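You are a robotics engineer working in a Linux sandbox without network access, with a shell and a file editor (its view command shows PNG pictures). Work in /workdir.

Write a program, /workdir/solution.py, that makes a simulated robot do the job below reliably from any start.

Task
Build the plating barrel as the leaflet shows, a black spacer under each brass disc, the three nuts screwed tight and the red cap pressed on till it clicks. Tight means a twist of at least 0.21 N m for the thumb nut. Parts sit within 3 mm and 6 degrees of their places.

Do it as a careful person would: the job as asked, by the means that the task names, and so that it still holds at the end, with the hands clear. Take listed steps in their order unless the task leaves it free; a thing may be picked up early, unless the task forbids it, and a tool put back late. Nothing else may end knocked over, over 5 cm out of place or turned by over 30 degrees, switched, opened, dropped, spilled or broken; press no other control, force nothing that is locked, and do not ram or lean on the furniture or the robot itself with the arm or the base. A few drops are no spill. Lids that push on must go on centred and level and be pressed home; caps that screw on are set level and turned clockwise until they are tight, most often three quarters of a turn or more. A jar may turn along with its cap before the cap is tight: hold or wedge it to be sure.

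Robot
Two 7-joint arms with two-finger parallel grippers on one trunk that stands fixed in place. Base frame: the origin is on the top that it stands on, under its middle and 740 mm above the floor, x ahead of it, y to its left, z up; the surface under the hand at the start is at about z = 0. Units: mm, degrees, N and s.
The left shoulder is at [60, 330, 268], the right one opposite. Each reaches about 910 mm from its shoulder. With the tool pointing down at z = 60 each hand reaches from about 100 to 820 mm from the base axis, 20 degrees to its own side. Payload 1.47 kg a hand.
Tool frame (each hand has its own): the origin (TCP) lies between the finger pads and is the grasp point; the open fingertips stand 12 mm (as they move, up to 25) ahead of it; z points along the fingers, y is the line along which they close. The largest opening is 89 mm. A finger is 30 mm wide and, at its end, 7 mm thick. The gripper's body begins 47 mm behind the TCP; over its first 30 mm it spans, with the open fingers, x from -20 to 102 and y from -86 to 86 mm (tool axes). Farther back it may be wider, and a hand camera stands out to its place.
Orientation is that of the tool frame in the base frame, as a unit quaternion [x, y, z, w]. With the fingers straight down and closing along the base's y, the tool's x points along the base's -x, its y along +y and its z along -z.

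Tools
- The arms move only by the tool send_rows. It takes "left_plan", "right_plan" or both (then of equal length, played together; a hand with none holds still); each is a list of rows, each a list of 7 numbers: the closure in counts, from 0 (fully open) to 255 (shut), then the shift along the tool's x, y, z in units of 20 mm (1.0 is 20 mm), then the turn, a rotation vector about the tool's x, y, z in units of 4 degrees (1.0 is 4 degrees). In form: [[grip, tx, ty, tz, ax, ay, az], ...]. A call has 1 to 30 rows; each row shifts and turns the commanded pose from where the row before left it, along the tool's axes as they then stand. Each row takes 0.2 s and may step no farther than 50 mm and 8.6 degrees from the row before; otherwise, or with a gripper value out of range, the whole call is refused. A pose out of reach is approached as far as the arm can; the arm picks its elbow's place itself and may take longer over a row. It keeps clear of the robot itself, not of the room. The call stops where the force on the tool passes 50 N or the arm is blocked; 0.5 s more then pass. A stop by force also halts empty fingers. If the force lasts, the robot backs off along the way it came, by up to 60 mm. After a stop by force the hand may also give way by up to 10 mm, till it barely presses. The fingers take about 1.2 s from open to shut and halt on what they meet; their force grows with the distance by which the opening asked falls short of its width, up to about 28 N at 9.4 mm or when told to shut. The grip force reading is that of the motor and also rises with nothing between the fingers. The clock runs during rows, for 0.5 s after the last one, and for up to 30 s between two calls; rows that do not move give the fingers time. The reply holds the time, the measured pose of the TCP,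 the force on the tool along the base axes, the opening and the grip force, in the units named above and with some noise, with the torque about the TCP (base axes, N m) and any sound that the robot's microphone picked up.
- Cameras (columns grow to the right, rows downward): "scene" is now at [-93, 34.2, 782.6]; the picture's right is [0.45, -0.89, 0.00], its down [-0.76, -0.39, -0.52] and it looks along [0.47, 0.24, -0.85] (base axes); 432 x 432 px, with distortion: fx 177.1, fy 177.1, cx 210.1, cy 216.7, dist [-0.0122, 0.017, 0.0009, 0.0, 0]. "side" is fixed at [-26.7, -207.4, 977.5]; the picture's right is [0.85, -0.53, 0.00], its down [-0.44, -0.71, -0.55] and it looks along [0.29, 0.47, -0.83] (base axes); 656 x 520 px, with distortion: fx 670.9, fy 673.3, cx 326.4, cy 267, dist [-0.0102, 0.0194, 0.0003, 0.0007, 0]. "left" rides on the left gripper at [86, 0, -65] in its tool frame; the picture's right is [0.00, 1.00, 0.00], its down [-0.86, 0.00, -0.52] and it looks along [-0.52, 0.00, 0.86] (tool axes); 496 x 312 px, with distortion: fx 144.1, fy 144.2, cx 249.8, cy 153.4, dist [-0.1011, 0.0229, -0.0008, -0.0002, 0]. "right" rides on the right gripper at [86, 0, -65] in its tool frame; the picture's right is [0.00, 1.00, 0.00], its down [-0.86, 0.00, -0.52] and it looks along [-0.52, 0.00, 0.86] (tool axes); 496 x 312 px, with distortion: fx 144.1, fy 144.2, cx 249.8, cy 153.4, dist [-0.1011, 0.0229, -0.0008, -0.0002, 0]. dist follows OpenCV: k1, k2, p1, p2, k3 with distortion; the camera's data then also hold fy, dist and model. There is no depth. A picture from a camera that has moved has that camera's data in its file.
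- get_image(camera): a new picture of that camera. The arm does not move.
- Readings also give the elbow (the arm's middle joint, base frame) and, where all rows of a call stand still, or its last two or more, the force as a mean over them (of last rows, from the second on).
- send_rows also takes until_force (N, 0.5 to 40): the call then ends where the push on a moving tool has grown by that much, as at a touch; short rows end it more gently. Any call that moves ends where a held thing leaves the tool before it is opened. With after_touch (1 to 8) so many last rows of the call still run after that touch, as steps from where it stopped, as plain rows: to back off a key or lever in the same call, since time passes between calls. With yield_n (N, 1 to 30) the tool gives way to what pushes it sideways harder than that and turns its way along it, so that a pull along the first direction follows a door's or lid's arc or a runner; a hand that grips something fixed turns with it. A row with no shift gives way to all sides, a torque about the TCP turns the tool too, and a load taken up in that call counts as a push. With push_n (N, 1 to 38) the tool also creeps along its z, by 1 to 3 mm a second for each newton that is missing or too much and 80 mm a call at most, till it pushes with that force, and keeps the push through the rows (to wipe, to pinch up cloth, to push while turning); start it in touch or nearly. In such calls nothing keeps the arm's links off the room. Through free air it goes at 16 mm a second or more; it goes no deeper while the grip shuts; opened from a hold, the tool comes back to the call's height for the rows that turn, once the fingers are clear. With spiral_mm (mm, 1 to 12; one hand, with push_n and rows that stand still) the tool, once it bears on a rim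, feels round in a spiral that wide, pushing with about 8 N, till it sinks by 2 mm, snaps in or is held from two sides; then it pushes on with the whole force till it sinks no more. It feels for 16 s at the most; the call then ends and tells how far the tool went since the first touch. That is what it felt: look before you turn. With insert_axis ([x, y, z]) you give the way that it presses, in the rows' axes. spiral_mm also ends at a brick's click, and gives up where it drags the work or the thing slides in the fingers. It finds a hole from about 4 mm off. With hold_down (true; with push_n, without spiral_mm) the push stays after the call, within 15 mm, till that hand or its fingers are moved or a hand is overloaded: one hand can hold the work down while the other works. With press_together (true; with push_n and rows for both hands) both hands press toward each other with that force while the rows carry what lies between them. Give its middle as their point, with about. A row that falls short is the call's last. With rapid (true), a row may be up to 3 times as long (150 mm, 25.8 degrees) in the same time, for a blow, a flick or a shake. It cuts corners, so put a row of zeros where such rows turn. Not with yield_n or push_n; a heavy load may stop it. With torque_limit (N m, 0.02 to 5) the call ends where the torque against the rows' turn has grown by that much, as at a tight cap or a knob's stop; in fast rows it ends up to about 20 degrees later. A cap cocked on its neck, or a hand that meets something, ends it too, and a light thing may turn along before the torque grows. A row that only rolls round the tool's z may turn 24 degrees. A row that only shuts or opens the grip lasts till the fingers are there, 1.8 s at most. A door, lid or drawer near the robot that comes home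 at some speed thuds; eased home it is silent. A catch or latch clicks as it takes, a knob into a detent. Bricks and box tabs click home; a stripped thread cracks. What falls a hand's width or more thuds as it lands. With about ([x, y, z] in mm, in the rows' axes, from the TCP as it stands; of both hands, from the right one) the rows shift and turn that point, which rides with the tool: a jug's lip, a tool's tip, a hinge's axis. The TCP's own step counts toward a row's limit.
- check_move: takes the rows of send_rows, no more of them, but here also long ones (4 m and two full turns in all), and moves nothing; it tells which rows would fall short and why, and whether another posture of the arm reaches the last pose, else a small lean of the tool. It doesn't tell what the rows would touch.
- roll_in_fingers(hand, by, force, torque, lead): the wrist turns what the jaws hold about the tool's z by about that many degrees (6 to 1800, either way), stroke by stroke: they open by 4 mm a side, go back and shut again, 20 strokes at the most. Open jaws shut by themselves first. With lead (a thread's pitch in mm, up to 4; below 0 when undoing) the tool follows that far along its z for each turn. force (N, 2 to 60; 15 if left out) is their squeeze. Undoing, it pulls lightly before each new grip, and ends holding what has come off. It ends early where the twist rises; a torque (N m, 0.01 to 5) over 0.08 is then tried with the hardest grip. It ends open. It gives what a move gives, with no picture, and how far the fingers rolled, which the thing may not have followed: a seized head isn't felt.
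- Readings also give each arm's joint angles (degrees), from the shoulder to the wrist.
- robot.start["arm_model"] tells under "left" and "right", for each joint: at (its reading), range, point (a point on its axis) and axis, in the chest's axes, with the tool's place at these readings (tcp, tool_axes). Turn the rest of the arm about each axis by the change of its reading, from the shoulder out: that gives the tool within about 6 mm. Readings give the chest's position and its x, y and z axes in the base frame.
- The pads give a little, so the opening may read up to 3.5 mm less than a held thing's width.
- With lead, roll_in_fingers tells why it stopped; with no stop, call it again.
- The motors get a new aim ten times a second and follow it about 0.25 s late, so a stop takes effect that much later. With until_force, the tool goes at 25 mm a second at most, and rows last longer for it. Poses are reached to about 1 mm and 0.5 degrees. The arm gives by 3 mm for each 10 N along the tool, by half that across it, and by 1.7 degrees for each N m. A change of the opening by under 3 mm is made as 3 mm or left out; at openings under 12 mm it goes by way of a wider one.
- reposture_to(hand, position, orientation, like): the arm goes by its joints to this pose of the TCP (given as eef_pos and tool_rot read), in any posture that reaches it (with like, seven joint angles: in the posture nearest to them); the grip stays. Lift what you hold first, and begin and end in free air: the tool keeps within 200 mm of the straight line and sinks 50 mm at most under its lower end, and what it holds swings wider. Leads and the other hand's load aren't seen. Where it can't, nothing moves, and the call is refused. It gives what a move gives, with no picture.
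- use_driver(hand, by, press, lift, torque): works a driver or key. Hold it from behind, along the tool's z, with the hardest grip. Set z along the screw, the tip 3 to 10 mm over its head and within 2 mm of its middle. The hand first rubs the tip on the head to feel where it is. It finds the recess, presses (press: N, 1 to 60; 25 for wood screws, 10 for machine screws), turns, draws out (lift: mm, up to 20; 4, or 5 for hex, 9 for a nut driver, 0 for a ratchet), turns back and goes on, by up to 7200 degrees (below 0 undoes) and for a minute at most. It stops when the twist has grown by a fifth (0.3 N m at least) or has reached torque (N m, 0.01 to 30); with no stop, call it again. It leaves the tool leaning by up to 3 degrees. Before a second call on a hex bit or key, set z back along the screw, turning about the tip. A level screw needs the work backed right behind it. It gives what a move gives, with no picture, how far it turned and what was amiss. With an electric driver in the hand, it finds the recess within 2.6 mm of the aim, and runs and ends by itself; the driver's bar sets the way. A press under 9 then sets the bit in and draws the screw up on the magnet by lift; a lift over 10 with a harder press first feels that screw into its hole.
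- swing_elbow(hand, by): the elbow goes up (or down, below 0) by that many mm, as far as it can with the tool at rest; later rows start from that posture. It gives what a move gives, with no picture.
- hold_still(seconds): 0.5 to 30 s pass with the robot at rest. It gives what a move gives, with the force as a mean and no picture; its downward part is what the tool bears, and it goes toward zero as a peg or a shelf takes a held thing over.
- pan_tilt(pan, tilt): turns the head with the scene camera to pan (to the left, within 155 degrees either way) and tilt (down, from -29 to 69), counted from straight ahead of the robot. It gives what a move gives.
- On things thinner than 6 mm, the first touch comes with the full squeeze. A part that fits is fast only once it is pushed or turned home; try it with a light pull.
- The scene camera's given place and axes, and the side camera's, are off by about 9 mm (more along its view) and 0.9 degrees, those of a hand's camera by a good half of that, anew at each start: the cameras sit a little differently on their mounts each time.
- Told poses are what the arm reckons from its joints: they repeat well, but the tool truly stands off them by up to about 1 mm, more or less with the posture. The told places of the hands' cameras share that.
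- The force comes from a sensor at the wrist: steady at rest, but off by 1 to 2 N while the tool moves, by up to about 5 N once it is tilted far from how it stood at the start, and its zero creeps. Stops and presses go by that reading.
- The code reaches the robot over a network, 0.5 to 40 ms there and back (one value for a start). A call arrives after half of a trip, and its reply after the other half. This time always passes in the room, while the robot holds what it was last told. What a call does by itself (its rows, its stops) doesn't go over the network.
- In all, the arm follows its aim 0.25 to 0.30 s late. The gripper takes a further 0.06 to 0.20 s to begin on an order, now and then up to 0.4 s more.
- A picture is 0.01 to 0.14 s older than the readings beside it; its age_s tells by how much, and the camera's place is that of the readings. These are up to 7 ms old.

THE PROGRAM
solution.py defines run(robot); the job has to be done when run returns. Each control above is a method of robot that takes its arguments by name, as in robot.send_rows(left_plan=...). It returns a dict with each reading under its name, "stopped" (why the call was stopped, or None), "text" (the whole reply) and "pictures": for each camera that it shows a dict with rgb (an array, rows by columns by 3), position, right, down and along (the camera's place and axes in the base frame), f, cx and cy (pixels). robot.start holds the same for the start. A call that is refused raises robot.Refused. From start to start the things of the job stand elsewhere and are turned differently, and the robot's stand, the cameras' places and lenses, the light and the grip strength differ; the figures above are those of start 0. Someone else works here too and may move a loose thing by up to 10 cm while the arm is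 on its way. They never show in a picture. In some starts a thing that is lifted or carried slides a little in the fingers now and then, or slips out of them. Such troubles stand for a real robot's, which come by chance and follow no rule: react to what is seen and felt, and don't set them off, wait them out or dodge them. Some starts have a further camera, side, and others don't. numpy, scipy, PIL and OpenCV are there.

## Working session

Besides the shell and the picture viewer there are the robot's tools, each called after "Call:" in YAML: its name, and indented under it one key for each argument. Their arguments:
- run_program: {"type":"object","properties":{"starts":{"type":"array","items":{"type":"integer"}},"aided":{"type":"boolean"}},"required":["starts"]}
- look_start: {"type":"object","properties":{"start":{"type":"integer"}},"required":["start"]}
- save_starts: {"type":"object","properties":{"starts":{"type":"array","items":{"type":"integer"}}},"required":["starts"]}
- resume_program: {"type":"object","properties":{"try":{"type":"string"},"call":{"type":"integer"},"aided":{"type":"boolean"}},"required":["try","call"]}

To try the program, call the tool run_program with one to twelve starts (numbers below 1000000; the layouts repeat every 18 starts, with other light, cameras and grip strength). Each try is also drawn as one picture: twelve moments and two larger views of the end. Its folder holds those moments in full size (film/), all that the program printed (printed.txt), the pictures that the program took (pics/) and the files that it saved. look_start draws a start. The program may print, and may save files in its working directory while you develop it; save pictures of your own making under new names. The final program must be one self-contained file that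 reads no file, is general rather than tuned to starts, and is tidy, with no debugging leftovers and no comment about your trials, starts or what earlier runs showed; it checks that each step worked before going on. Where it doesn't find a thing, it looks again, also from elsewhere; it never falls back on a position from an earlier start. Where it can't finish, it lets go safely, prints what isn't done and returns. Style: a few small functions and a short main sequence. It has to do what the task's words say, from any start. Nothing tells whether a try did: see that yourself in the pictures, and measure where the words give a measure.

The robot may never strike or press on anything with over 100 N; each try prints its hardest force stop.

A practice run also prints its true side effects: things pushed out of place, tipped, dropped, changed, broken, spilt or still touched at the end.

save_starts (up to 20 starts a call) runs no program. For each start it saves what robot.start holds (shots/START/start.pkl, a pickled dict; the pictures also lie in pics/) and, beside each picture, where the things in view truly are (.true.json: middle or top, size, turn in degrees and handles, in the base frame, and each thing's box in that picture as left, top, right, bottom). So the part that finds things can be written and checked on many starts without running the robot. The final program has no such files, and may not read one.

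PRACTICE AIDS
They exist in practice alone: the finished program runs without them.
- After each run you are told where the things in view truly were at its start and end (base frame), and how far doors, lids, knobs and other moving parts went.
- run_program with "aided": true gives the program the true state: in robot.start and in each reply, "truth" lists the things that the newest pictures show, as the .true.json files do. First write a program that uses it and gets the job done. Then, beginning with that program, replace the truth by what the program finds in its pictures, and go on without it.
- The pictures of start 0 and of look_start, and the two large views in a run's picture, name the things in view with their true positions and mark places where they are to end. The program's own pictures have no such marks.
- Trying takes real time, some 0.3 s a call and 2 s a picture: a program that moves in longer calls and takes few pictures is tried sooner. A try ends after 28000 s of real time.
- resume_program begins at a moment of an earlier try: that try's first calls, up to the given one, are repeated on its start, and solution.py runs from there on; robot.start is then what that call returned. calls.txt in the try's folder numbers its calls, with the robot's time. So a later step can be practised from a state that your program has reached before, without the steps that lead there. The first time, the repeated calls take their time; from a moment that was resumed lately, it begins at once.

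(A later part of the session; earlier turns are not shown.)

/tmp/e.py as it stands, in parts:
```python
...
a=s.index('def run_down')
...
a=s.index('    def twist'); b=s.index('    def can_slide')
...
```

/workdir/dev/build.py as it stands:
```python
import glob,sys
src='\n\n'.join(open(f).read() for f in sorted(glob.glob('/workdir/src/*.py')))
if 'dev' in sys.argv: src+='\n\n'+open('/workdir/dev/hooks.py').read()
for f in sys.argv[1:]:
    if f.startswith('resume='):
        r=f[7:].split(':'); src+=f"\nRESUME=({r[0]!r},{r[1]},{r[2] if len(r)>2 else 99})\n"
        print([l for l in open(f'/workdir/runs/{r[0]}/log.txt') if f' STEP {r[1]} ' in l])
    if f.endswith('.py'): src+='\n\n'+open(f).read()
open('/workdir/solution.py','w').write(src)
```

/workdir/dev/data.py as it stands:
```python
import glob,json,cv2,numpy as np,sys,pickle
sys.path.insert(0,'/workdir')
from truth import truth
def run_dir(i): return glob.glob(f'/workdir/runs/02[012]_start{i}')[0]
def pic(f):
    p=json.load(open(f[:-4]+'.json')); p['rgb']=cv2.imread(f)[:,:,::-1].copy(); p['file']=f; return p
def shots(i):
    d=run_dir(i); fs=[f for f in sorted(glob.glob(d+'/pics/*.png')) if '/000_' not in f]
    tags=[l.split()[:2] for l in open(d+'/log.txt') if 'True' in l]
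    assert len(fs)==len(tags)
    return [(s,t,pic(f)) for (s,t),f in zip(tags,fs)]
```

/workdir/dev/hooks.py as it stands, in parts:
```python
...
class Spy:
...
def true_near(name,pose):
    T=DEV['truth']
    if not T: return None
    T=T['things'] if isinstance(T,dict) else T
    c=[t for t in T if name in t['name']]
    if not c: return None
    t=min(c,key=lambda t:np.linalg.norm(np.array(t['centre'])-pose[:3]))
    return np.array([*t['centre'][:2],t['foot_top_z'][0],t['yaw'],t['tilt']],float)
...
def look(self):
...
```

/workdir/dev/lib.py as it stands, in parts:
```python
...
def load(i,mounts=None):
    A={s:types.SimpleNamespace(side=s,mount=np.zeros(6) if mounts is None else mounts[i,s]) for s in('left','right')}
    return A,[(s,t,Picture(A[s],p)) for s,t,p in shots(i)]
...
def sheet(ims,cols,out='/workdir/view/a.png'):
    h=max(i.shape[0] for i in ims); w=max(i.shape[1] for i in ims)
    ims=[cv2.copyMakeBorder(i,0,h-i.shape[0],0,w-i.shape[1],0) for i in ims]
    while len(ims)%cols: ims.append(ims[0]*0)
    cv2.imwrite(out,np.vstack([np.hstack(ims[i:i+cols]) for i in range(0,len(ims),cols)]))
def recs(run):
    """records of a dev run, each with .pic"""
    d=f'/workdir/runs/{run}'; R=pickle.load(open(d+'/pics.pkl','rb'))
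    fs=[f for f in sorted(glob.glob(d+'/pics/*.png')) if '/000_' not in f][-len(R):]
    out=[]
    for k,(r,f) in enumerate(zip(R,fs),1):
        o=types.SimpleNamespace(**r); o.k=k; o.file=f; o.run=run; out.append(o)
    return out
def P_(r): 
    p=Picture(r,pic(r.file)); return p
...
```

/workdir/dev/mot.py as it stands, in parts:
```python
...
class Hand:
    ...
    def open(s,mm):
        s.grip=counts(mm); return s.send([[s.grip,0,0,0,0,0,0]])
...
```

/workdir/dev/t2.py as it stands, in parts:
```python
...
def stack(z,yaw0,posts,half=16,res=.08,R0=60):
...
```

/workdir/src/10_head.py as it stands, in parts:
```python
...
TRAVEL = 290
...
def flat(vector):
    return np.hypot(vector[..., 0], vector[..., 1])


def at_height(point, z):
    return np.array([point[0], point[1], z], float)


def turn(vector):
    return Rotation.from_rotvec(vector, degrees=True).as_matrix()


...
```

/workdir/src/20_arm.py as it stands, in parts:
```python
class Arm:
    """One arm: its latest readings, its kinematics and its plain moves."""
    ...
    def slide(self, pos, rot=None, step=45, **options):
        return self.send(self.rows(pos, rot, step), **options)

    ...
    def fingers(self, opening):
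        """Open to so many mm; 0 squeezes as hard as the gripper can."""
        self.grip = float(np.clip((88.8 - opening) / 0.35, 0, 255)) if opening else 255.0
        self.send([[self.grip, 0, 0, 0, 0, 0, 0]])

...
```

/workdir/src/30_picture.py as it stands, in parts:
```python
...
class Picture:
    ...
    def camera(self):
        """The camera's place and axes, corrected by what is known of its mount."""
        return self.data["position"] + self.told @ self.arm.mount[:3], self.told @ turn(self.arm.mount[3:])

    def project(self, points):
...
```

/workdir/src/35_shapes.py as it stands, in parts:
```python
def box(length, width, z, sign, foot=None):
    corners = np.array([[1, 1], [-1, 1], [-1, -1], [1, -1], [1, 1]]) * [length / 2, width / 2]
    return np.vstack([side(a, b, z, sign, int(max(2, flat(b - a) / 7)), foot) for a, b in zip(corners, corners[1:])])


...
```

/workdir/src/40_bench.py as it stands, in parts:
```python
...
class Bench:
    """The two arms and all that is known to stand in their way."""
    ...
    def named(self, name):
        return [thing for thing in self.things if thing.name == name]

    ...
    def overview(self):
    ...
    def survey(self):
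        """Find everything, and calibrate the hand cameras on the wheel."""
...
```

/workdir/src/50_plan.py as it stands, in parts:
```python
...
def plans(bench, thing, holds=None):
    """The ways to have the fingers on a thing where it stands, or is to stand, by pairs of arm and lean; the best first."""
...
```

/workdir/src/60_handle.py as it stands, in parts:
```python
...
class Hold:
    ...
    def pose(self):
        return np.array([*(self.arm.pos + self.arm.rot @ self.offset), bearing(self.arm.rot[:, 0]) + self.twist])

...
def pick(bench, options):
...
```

```bash
cd /workdir && for r in 024_start5 024_start2 024_start7 023_start9 023_start5; do echo == $r; grep -E "TROUBLE|FOUND|Lost|LEFT|left the" runs/$r/log.txt | cut -c1-170 | head -8; grep -B3 -E "left the|LEFT|thud" runs/$r/moves.txt | cut -c1-200 | head -12; cat runs/$r/printed.txt | tail -4 | cut -c1-200; done
```

```text
== 024_start5
 406.8 #300   ! l [332.2 329.1 140.1] F [-0.7  0.   0. ] T [-0.02, -0.1, -0.02] op 0.0 stopped in row 4 (left hand): the held thing left the tool; the commanded pose is n
 408.1 #301 TROUBLE the panel is not where it should be ['fetch', 'pick', 'check', '__init__']
 445.5 #328 FOUND panel [ 46. -30.   0.   0.] true [209. 130.  16. 104.   0.]
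 498.7 #372 TROUBLE the panel is not where it should be ['fit_panel', 'fetch', 'pick', '__init__']
 536.7 #400 TROUBLE the panel is nowhere to be seen ['run', 'persist', 'g', 'find_again']
 402.0 #297 send l [332.1 329.2 139.4] F [-0.3  0.1  0.5] T [-0.05, -0.05, -0.01] op 18.8   
 403.9 #298 send l [332.1 329.1 109.9] F [-0.2 -0.1  0.2] T [-0.01, -0.03, -0.01] op 18.8 {'until_force': 6}  
 405.3 #299 send l [332.1 329.2 109.7] F [-0.3 -0.1  0.2] T [-0.01, -0.04, -0.01] op 4.8   
 406.8 #300 send l [332.2 329.1 140.1] F [-0.7  0.   0. ] T [-0.02, -0.1, -0.02] op 0.0  stopped in row 4 (left hand): the held thing left the tool; the commanded pose is now the measured o 
Stopped because the panel is nowhere to be seen. Not done: panel 5, panel 6, end plate, nut 1, nut 2, nut 3, bush, cap.
== 024_start2
 166.0 #108 TROUBLE the disc is not where it should be ['thread', 'fetch', 'pick', '__init__']
 176.2 #115 FOUND disc [88. 32.  0.  0.] true [ 86.  32.   0. 121.   0.]
 478.6 #350   ! l [331.4 315.2 138.7] F [ 0.2 -0.9  0. ] T [0.14, 0.03, -0.01] op 0.0 stopped in row 4 (left hand): the held thing left the tool; the commanded pose is no
 479.9 #351 TROUBLE the panel is not where it should be ['fetch', 'pick', 'check', '__init__']
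 515.4 #378 TROUBLE the panel is nowhere to be seen ['run', 'persist', 'g', 'find_again']
 473.6 #347 send l [330.6 314.8 139.6] F [ 0.  -0.6  0.4] T [0.08, 0.0, -0.01] op 18.7   
 475.6 #348 send l [330.9 315.1 108.8] F [ 0.2 -0.8  0.5] T [0.11, 0.04, -0.02] op 18.7 {'until_force': 6}  
 476.9 #349 send l [330.9 315.1 108.7] F [ 0.1 -0.7 -0.1] T [0.1, 0.02, -0.02] op 4.7   
 478.6 #350 send l [331.4 315.2 138.7] F [ 0.2 -0.9  0. ] T [0.14, 0.03, -0.01] op 0.0  stopped in row 4 (left hand): the held thing left the tool; the commanded pose is now the measured o 
Stopped because the panel is nowhere to be seen. Not done: panel 4, panel 5, panel 6, end plate, nut 1, nut 2, nut 3, bush, cap.
== 024_start7
 304.7 #207   ! r [ 475.7 -249.   290.7] F [ 0.  -0.2 -0.5] T [0.06, 0.03, -0.01] op 2.4 stopped in row 6 (right hand): the held thing left the tool; the commanded pose i
 304.7 #207 TROUBLE the disc is not where it should be ['fetch', 'pick', 'check', '__init__']
 314.6 #213 FOUND disc [ 476. -240.    0.    0.] true [ 475. -242.    0.  -66.  180.]
 496.6 #352 TROUBLE the panel will not go home ['run', 'persist', 'fit_panel', 'seat']
 299.9 #204 send r [ 475.4 -248.8   25.3] F [ 0.2 -0.5 -0.7] T [0.09, 0.04, 0.0] op 49.7 {'until_force': 6}  
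 301.3 #205 send r [ 475.6 -248.8   25.4] F [-0.3 -0.6 -0.1] T [0.09, 0.03, 0.0] op 35.5   
 302.7 #206 send r [ 474.9 -249.2   55.6] F [ 0.3 -0.3 -1. ] T [0.06, 0.07, -0.02] op 35.5   
 304.7 #207 send r [ 475.7 -249.   290.7] F [ 0.  -0.2 -0.5] T [0.06, 0.03, -0.01] op 2.4  stopped in row 6 (right hand): the held thing left the tool; the commanded pose is now the measured  thud
Stopped because the panel will not go home. Not done: panel 5, panel 6, end plate, nut 1, nut 2, nut 3, bush, cap.
== 023_start9
  File "solution.py", line 666, in pick
    raise Trouble(f"missed the {thing.name}")
<run_path>.Trouble: missed the spacer

== 023_start5
  File "solution.py", line 727, in enter
    raise Trouble(f"the {hold.thing.name} will not go in")
<run_path>.Trouble: the panel will not go in
```

```bash
cd /workdir && cat > dev/x6.py <<'E'
def run(robot):
    robot=Spy(robot); b=Bench(robot); b.survey(); rng=np.random.default_rng(int(abs(b.wheel.pose[0])))
    pickle.dump({k:robot.start[k] for k in('arm_model','chest position')},open('model.pkl','wb'))
    for name,n in (('cap',1),('bush',1),('nut',3),('spacer',3),('disc',2),('plate',1),('panel',3),('rod',1)):
        for k in range(n):
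            try:
                P=sorted([p for t in b.named(name) for p in plans(b,t)],key=lambda p:p.cost)
                if not P: continue
                rise=Arm.rise; Arm.rise=lambda s,z=TRAVEL: rise(s,z) if not b.hold else None
                try: pick(b,P)
                finally: Arm.rise=rise
                h=b.hold; a=h.arm; dz=rng.uniform(40,250); start=h.thing.pose.copy()
                a.slide(at_height(a.pos,min(290,a.pos[2]+dz)),a.rot@turn(rng.normal(0,3,3))); top=h.pose()[2]
                a.fingers(h.width+5); b.hold=None; a.rise(); robot.hold_still(seconds=2); a.fingers(88); a.look(); t=true_near(name,start)
                print(name,f"from {start[2]:.0f} fell {top:.0f} lean {h.lean}",'none' if t is None else f"-> moved {flat(t-start):.0f} z {t[2]:.0f} tilt {t[4]:.0f}")
            except Trouble as e: print(name,e)
    b.overview()
E
python3 dev/build.py dev dev/x6.py
```

```text
(no output)
```

Call:
run_program:
  starts: [4,8]
  aided: true

```text
start 4: the program crashed; ended at 134 s after 80 calls; force stops 0; side effects: none; picture: runs/033_start4/film.png
truly, at the start (base frame, mm): barrel gear wheel middle [290.0, 40.0, 65.0], turned -90.0 degrees; punched panel middle [172.0, 209.0, 53.0], turned -84.0 degrees; punched panel middle [206.0, 212.0, 53.0], turned -84.0 degrees; punched panel middle [240.0, 216.0, 53.0], turned -84.0 degrees; punched panel middle [274.0, 220.0, 53.0], turned -84.0 degrees; punched panel middle [308.0, 223.0, 53.0], turned -84.0 degrees; punched panel middle [341.0, 227.0, 53.0], turned -84.0 degrees; contact rod middle [374.0, -138.0, 74.0], turned -92.0 degrees; spacer middle [131.0, 39.0, 8.0], turned 73.0 degrees; contact disc middle [421.0, -45.0, 4.0], turned 73.0 degrees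; spacer middle [184.0, -26.0, 8.0], turned 159.0 degrees; contact disc middle [459.0, -311.0, 4.0], turned -21.0 degrees; spacer middle [246.0, -246.0, 26.0], turned -92.0 degrees; contact disc middle [308.0, -248.0, 22.0], turned -92.0 degrees; end plate middle [273.0, 399.0, 12.0], turned 63.0 degrees; bearing bush middle [94.0, -33.0, 11.0], turned 124.0 degrees
truly, at the end (base frame, mm): barrel gear wheel middle [290.0, 40.0, 65.0], turned -90.0 degrees; punched panel middle [172.0, 209.0, 53.0], turned -84.0 degrees; punched panel middle [206.0, 212.0, 53.0], turned -84.0 degrees; punched panel middle [240.0, 216.0, 53.0], turned -84.0 degrees; punched panel middle [274.0, 220.0, 53.0], turned -84.0 degrees; punched panel middle [308.0, 223.0, 53.0], turned -84.0 degrees; punched panel middle [341.0, 227.0, 53.0], turned -84.0 degrees; contact rod middle [374.0, -138.0, 74.0], turned -92.0 degrees; spacer middle [131.0, 39.0, 8.0], turned 73.0 degrees; contact disc middle [421.0, -45.0, 4.0], turned 73.0 degrees; spacer middle [184.0, -26.0, 8.0], turned 159.0 degrees; contact disc middle [459.0, -311.0, 4.0], turned -21.0 degrees; spacer middle [246.0, -246.0, 26.0], turned -92.0 degrees; contact disc middle [308.0, -248.0, 22.0], turned -92.0 degrees; end plate middle [273.0, 399.0, 12.0], turned 63.0 degrees; bearing bush middle [71.0, -186.0, 11.0], turned -148.0 degrees
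cap from 18 fell 258 lean 0 none
Traceback (most recent call last):
  File "solution.py", line 1231, in run
    print(name,f"from {start[2]:.0f} fell {top:.0f} lean {h.lean}",'none' if t is None else f"-> moved {flat(t-start):.0f} z {t[2]:.0f} tilt {t[4]:.0f}")
                                                                                                             ~^~~~~~
ValueError: operands could not be broadcast together with shapes (5,) (4,)

start 8: the program crashed; ended at 129 s after 78 calls; force stops 0; side effects: none; picture: runs/033_start8/film.png
truly, at the start (base frame, mm): barrel gear wheel middle [280.0, 144.0, 65.0], turned 6.0 degrees; punched panel middle [231.0, 290.0, 53.0], turned -86.0 degrees; punched panel middle [265.0, 293.0, 53.0], turned -86.0 degrees; punched panel middle [299.0, 295.0, 53.0], turned -86.0 degrees; punched panel middle [333.0, 298.0, 53.0], turned -86.0 degrees; punched panel middle [367.0, 300.0, 53.0], turned -86.0 degrees; punched panel middle [401.0, 303.0, 53.0], turned -86.0 degrees; contact rod middle [297.0, -29.0, 74.0], turned -76.0 degrees; spacer middle [423.0, -45.0, 8.0], turned -100.0 degrees; contact disc middle [142.0, 157.0, 4.0], turned -131.0 degrees; spacer middle [439.0, -143.0, 8.0], turned 55.0 degrees; contact disc middle [250.0, -99.0, 22.0], turned -76.0 degrees; spacer middle [428.0, 47.0, 8.0], turned -172.0 degrees; contact disc middle [263.0, -153.0, 22.0], turned -76.0 degrees; end plate middle [508.0, 462.0, 12.0], turned -44.0 degrees; bearing bush middle [310.0, -84.0, 17.0], turned -76.0 degrees
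truly, at the end (base frame, mm): barrel gear wheel middle [280.0, 144.0, 65.0], turned 6.0 degrees; punched panel middle [231.0, 290.0, 53.0], turned -86.0 degrees; punched panel middle [265.0, 293.0, 53.0], turned -86.0 degrees; punched panel middle [299.0, 295.0, 53.0], turned -86.0 degrees; punched panel middle [333.0, 298.0, 53.0], turned -86.0 degrees; punched panel middle [367.0, 300.0, 53.0], turned -86.0 degrees; punched panel middle [401.0, 303.0, 53.0], turned -86.0 degrees; contact rod middle [297.0, -29.0, 74.0], turned -76.0 degrees; spacer middle [423.0, -45.0, 8.0], turned -100.0 degrees; contact disc middle [142.0, 157.0, 4.0], turned -131.0 degrees; spacer middle [439.0, -143.0, 8.0], turned 55.0 degrees; contact disc middle [250.0, -99.0, 22.0], turned -76.0 degrees; spacer middle [428.0, 47.0, 8.0], turned -172.0 degrees; contact disc middle [263.0, -153.0, 22.0], turned -76.0 degrees; end plate middle [508.0, 462.0, 12.0], turned -44.0 degrees; bearing bush middle [310.0, -84.0, 17.0], turned -88.0 degrees
cap from 18 fell 257 lean 0 none
Traceback (most recent call last):
  File "solution.py", line 1231, in run
    print(name,f"from {start[2]:.0f} fell {top:.0f} lean {h.lean}",'none' if t is None else f"-> moved {flat(t-start):.0f} z {t[2]:.0f} tilt {t[4]:.0f}")
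                                                                                                             ~^~~~~~
ValueError: operands could not be broadcast together with shapes (5,) (4,)
```

```bash
cd /workdir && cat runs/033_start4/log.txt | cut -c1-200 | tail -12; python3 - <<'E'
import pickle
R=pickle.load(open('/workdir/runs/033_start4/pics.pkl','rb'))
print(set(t['name'] for r in R for t in (r['truth']['things'] if isinstance(r['truth'],dict) else r['truth'])))
print(R[-1]['truth'])
E
sed -i 's/flat(t-start)/flat(t[:2]-start[:2])/' dev/x6.py; python3 dev/build.py dev dev/x6.py
```

```text
  64.3 #48 survey wheel[289  39   0  90] tray[ 310 -218    0  270] rack[256 216   0  96] plate[272 397   0   4] leaflet[486 -48   0   6] leaflet[ 440 -668    0    0] rod[ 372 -134    9  270] cap[ 372 
  99.3 #53 hover cap r [ 372 -246   18] h=15 lean=0 cost=1.0
 101.7 #56   locate cap pic21 moved [ 0.2 -3.3  0. ] score 0.64 support 0.53 
 106.2 #59   held cap 18.8
 110.1 #62   ! r [ 371.4 -249.6  289.5] F [0.1 0.  0. ] T [0.01, -0.01, 0.0] op 24.4 thud 
 118.9 #68 hover bush r [ 92 -36   0] h=-15 lean=20 cost=2.7
 121.4 #71   locate bush pic23 moved [1.8 2.9 0. ] score 0.74 support 0.84 err [-0.2 -0.1 -4. ]
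 125.6 #74   held bush 32.0
 129.4 #77   ! r [ 93.7 -32.1 289.7] F [ 0.1 -0.2 -0.2] T [0.05, 0.01, -0.01] op 37.6 thud 
{'punched panel', 'contact rod', 'spacer', 'barrel gear wheel', 'bearing bush', 'end plate', 'contact disc'}
[{'name': 'barrel gear wheel', 'centre': [290.0, 40.0, 65.0], 'size': [162.0, 161.0, 131.0], 'yaw': -90.0, 'tilt': 0, 'foot_top_z': [0.0, 131.0]}, {'name': 'punched panel', 'centre': [172.0, 209.0, 53.0], 'size': [48.0, 5.0, 90.0], 'yaw': -84.0, 'tilt': 0, 'foot_top_z': [8.0, 98.0]}, {'name': 'punched panel', 'centre': [206.0, 212.0, 53.0], 'size': [48.0, 5.0, 90.0], 'yaw': -84.0, 'tilt': 0, 'foot_top_z': [8.0, 98.0]}, {'name': 'punched panel', 'centre': [240.0, 216.0, 53.0], 'size': [48.0, 5.0, 90.0], 'yaw': -84.0, 'tilt': 0, 'foot_top_z': [8.0, 98.0]}, {'name': 'punched panel', 'centre': [274.0, 220.0, 53.0], 'size': [48.0, 5.0, 90.0], 'yaw': -84.0, 'tilt': 0, 'foot_top_z': [8.0, 98.0]}, {'name': 'punched panel', 'centre': [308.0, 223.0, 53.0], 'size': [48.0, 5.0, 90.0], 'yaw': -84.0, 'tilt': 0, 'foot_top_z': [8.0, 98.0]}, {'name': 'punched panel', 'centre': [341.0, 227.0, 53.0], 'size': [48.0, 5.0, 90.0], 'yaw': -84.0, 'tilt': 0, 'foot_top_z': [8.0, 98.0]}, {'name': 'contact rod', 'centre': [374.0, -138.0, 74.0], 'size': [24.0, 24.0, 131.0], 'yaw': -92.0, 'tilt': 0, 'foot_top_z': [9.0, 140.0]}, {'name': 'spacer', 'centre': [131.0, 39.0, 8.0], 'size': [18.0, 18.0, 16.0], 'yaw': 73.0, 'tilt': 0, 'foot_top_z': [0.0, 16.0]}, {'name': 'contact disc', 'centre': [421.0, -45.0, 4.0], 'size': [36.0, 36.0, 8.0], 'yaw': 73.0, 'tilt': 0, 'foot_top_z': [0.0, 8.0]}, {'name': 'spacer', 'centre': [184.0, -26.0, 8.0], 'size': [18.0, 18.0, 16.0], 'yaw': 159.0, 'tilt': 0, 'foot_top_z': [0.0, 16.0]}, {'name': 'contact disc', 'centre': [459.0, -311.0, 4.0], 'size':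 [36.0, 36.0, 8.0], 'yaw': -21.0, 'tilt': 0, 'foot_top_z': [0.0, 8.0]}, {'name': 'spacer', 'centre': [246.0, -246.0, 26.0], 'size': [18.0, 18.0, 16.0], 'yaw': -92.0, 'tilt': 0, 'foot_top_z': [18.0, 34.0]}, {'name': 'contact disc', 'centre': [308.0, -248.0, 22.0], 'size': [36.0, 36.0, 8.0], 'yaw': -92.0, 'tilt': 0, 'foot_top_z': [18.0, 26.0]}, {'name': 'end plate', 'centre': [273.0, 399.0, 12.0], 'size': [152.0, 152.0, 24.0], 'yaw': 63.0, 'tilt': 0, 'foot_top_z': [0.0, 24.0]}, {'name': 'bearing bush', 'centre': [71.0, -186.0, 11.0], 'size': [32.0, 32.0, 22.0], 'yaw': -148.0, 'tilt': 180, 'foot_top_z': [0.0, 22.0]}]
```

Call:
run_program:
  starts: [4,8]
  aided: true

```text
start 4: the program ran to its end; ended at 420 s after 308 calls; force stops 0; side effects: none; picture: runs/034_start4/film.png
truly, at the start (base frame, mm): barrel gear wheel middle [290.0, 40.0, 65.0], turned -90.0 degrees; punched panel middle [172.0, 209.0, 53.0], turned -84.0 degrees; punched panel middle [206.0, 212.0, 53.0], turned -84.0 degrees; punched panel middle [240.0, 216.0, 53.0], turned -84.0 degrees; punched panel middle [274.0, 220.0, 53.0], turned -84.0 degrees; punched panel middle [308.0, 223.0, 53.0], turned -84.0 degrees; punched panel middle [341.0, 227.0, 53.0], turned -84.0 degrees; contact rod middle [374.0, -138.0, 74.0], turned -92.0 degrees; spacer middle [131.0, 39.0, 8.0], turned 73.0 degrees; contact disc middle [421.0, -45.0, 4.0], turned 73.0 degrees; spacer middle [184.0, -26.0, 8.0], turned 159.0 degrees; contact disc middle [459.0, -311.0, 4.0], turned -21.0 degrees; spacer middle [246.0, -246.0, 26.0], turned -92.0 degrees; contact disc middle [308.0, -248.0, 22.0], turned -92.0 degrees; end plate middle [273.0, 399.0, 12.0], turned 63.0 degrees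; bearing bush middle [94.0, -33.0, 11.0], turned 124.0 degrees
truly, at the end (base frame, mm): barrel gear wheel middle [290.0, 40.0, 65.0], turned -90.0 degrees; punched panel middle [279.0, 310.0, 9.0], turned -96.0 degrees; punched panel middle [208.0, 212.0, 53.0], turned -84.0 degrees; punched panel middle [330.0, 160.0, 3.0], turned 102.0 degrees; punched panel middle [276.0, 220.0, 53.0], turned -84.0 degrees; punched panel middle [308.0, 223.0, 53.0], turned -84.0 degrees; punched panel middle [342.0, 227.0, 53.0], turned -84.0 degrees; contact rod middle [357.0, -75.0, 26.0], turned -174.0 degrees; spacer middle [168.0, 134.0, 8.0], turned 70.0 degrees; contact disc middle [420.0, -42.0, 4.0], turned 79.0 degrees; spacer middle [169.0, -6.0, 9.0], turned 4.0 degrees; contact disc middle [524.0, -366.0, 4.0], turned -16.0 degrees; spacer middle [246.0, -247.0, 26.0], turned -99.0 degrees; contact disc middle [308.0, -248.0, 22.0], turned -92.0 degrees; end plate middle [269.0, 403.0, 12.0], turned 61.0 degrees; bearing bush middle [126.0, 154.0, 11.0], turned -143.0 degrees
cap from 18 fell 258 lean 0 none
bush from 0 fell 247 lean 20 -> moved 190 z 0 tilt 180
nut from 0 fell 99 lean 20 none
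nut from 18 fell 105 lean 20 none
nut from 18 fell 256 lean 0 none
spacer from 0 fell 210 lean 0 -> moved 84 z 0 tilt 0
spacer from 18 fell 184 lean 0 -> moved 0 z 18 tilt 0
spacer from 0 fell 133 lean 20 -> moved 25 z -3 tilt 90
disc from 0 fell 149 lean 0 -> moved 3 z 0 tilt 0
disc the disc is not where it should be
plate from 0 fell 120 lean 0 -> moved 5 z 0 tilt 0
panel from 8 fell 189 lean 0 -> moved 2 z 8 tilt 0
panel from 8 fell 186 lean 20 -> moved 36 z 8 tilt 3
panel from 8 fell 190 lean 0 -> moved 32 z 8 tilt 3
rod from 9 fell 150 lean 0 -> moved 65 z 4 tilt 94

start 8: the program ran to its end; ended at 412 s after 300 calls; force stops 0; side effects: pb plate was dropped, not set down; pb disc2 was dropped, not set down; pb disc1 was dropped, not set down; pb rod was dropped, not set down; picture: runs/034_start8/film.png
truly, at the start (base frame, mm): barrel gear wheel middle [280.0, 144.0, 65.0], turned 6.0 degrees; punched panel middle [231.0, 290.0, 53.0], turned -86.0 degrees; punched panel middle [265.0, 293.0, 53.0], turned -86.0 degrees; punched panel middle [299.0, 295.0, 53.0], turned -86.0 degrees; punched panel middle [333.0, 298.0, 53.0], turned -86.0 degrees; punched panel middle [367.0, 300.0, 53.0], turned -86.0 degrees; punched panel middle [401.0, 303.0, 53.0], turned -86.0 degrees; contact rod middle [297.0, -29.0, 74.0], turned -76.0 degrees; spacer middle [423.0, -45.0, 8.0], turned -100.0 degrees; contact disc middle [142.0, 157.0, 4.0], turned -131.0 degrees; spacer middle [439.0, -143.0, 8.0], turned 55.0 degrees; contact disc middle [250.0, -99.0, 22.0], turned -76.0 degrees; spacer middle [428.0, 47.0, 8.0], turned -172.0 degrees; contact disc middle [263.0, -153.0, 22.0], turned -76.0 degrees; end plate middle [508.0,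 462.0, 12.0], turned -44.0 degrees; bearing bush middle [310.0, -84.0, 17.0], turned -76.0 degrees
truly, at the end (base frame, mm): barrel gear wheel middle [280.0, 144.0, 65.0], turned 6.0 degrees; punched panel middle [156.0, 478.0, 3.0], turned 28.0 degrees; punched panel middle [220.0, 390.0, 3.0], turned 161.0 degrees; punched panel middle [298.0, 295.0, 53.0], turned -85.0 degrees; punched panel middle [332.0, 298.0, 53.0], turned -85.0 degrees; punched panel middle [366.0, 301.0, 53.0], turned -85.0 degrees; punched panel middle [400.0, 303.0, 53.0], turned -85.0 degrees; contact rod middle [370.0, -34.0, 19.0], turned -106.0 degrees; spacer middle [428.0, 1.0, 9.0], turned 177.0 degrees; contact disc middle [142.0, 157.0, 4.0], turned -131.0 degrees; spacer middle [499.0, -217.0, 9.0], turned -177.0 degrees; contact disc middle [250.0, -97.0, 22.0], turned -73.0 degrees; spacer middle [378.0, -78.0, 8.0], turned -68.0 degrees; contact disc middle [265.0, -153.0, 22.0], turned -68.0 degrees; end plate middle [507.0, 466.0, 12.0], turned -45.0 degrees; bearing bush middle [309.0, -83.0, 17.0], turned -120.0 degrees
cap from 18 fell 258 lean 0 none
bush from 6 fell 247 lean 20 -> moved 0 z 6 tilt 0
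nut from 0 fell 227 lean 0 none
nut from 0 fell 245 lean 0 none
nut from 18 fell 199 lean 20 none
spacer from 0 fell 86 lean 0 -> moved 92 z 0 tilt 0
spacer from 0 fell 106 lean 0 -> moved 47 z -2 tilt 90
spacer from 0 fell 158 lean 0 -> moved 89 z 0 tilt 180
disc from 18 fell 239 lean 0 -> moved 2 z 18 tilt 0
disc from 18 fell 179 lean 0 -> moved 2 z 18 tilt 0
plate from 0 fell 241 lean 0 -> moved 4 z 0 tilt 0
panel the panel is not where it should be
panel from 8 fell 190 lean 0 -> moved 33 z 8 tilt 0
panel from 8 fell 181 lean 0 -> moved 68 z 8 tilt 0
rod from 9 fell 161 lean 0 -> moved 74 z -12 tilt 102
```

```bash
cd /workdir/dev && cat > t38.py <<'E'
from lib import *
def top(ps,z=5,box=(-100,660,-520,620),sc=1):
    xs=np.arange(box[1],box[0],-1/sc); ys=np.arange(box[3],box[2],-1/sc); G=np.stack(np.meshgrid(xs,ys,indexing='ij'),-1); G=np.dstack([G,z+0*G[...,0]])
    best=np.full(G.shape[:2],1e9); out=np.zeros((*G.shape[:2],3),np.float32)
    for p in ps:
        px=p.project(G).astype(np.float32); d=flat(G-p.camera()[0]); v=cv2.remap(p.colours[:182],px,None,cv2.INTER_CUBIC,borderValue=(np.nan,)*3)
        m=np.isfinite(v).all(2)&(d<best); out[m]=v[m]; best[m]=d[m]
    return np.clip(out*150,0,255).astype(np.uint8)[:,:,::-1]
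if __name__=='__main__':
    sheet([top([P_(r) for r in recs(run)[-10:]],box=(-20,620,-520,620)) for run in sys.argv[1:]],1)
E
python3 t38.py 034_start4 034_start8
```

```text
(no output)
```

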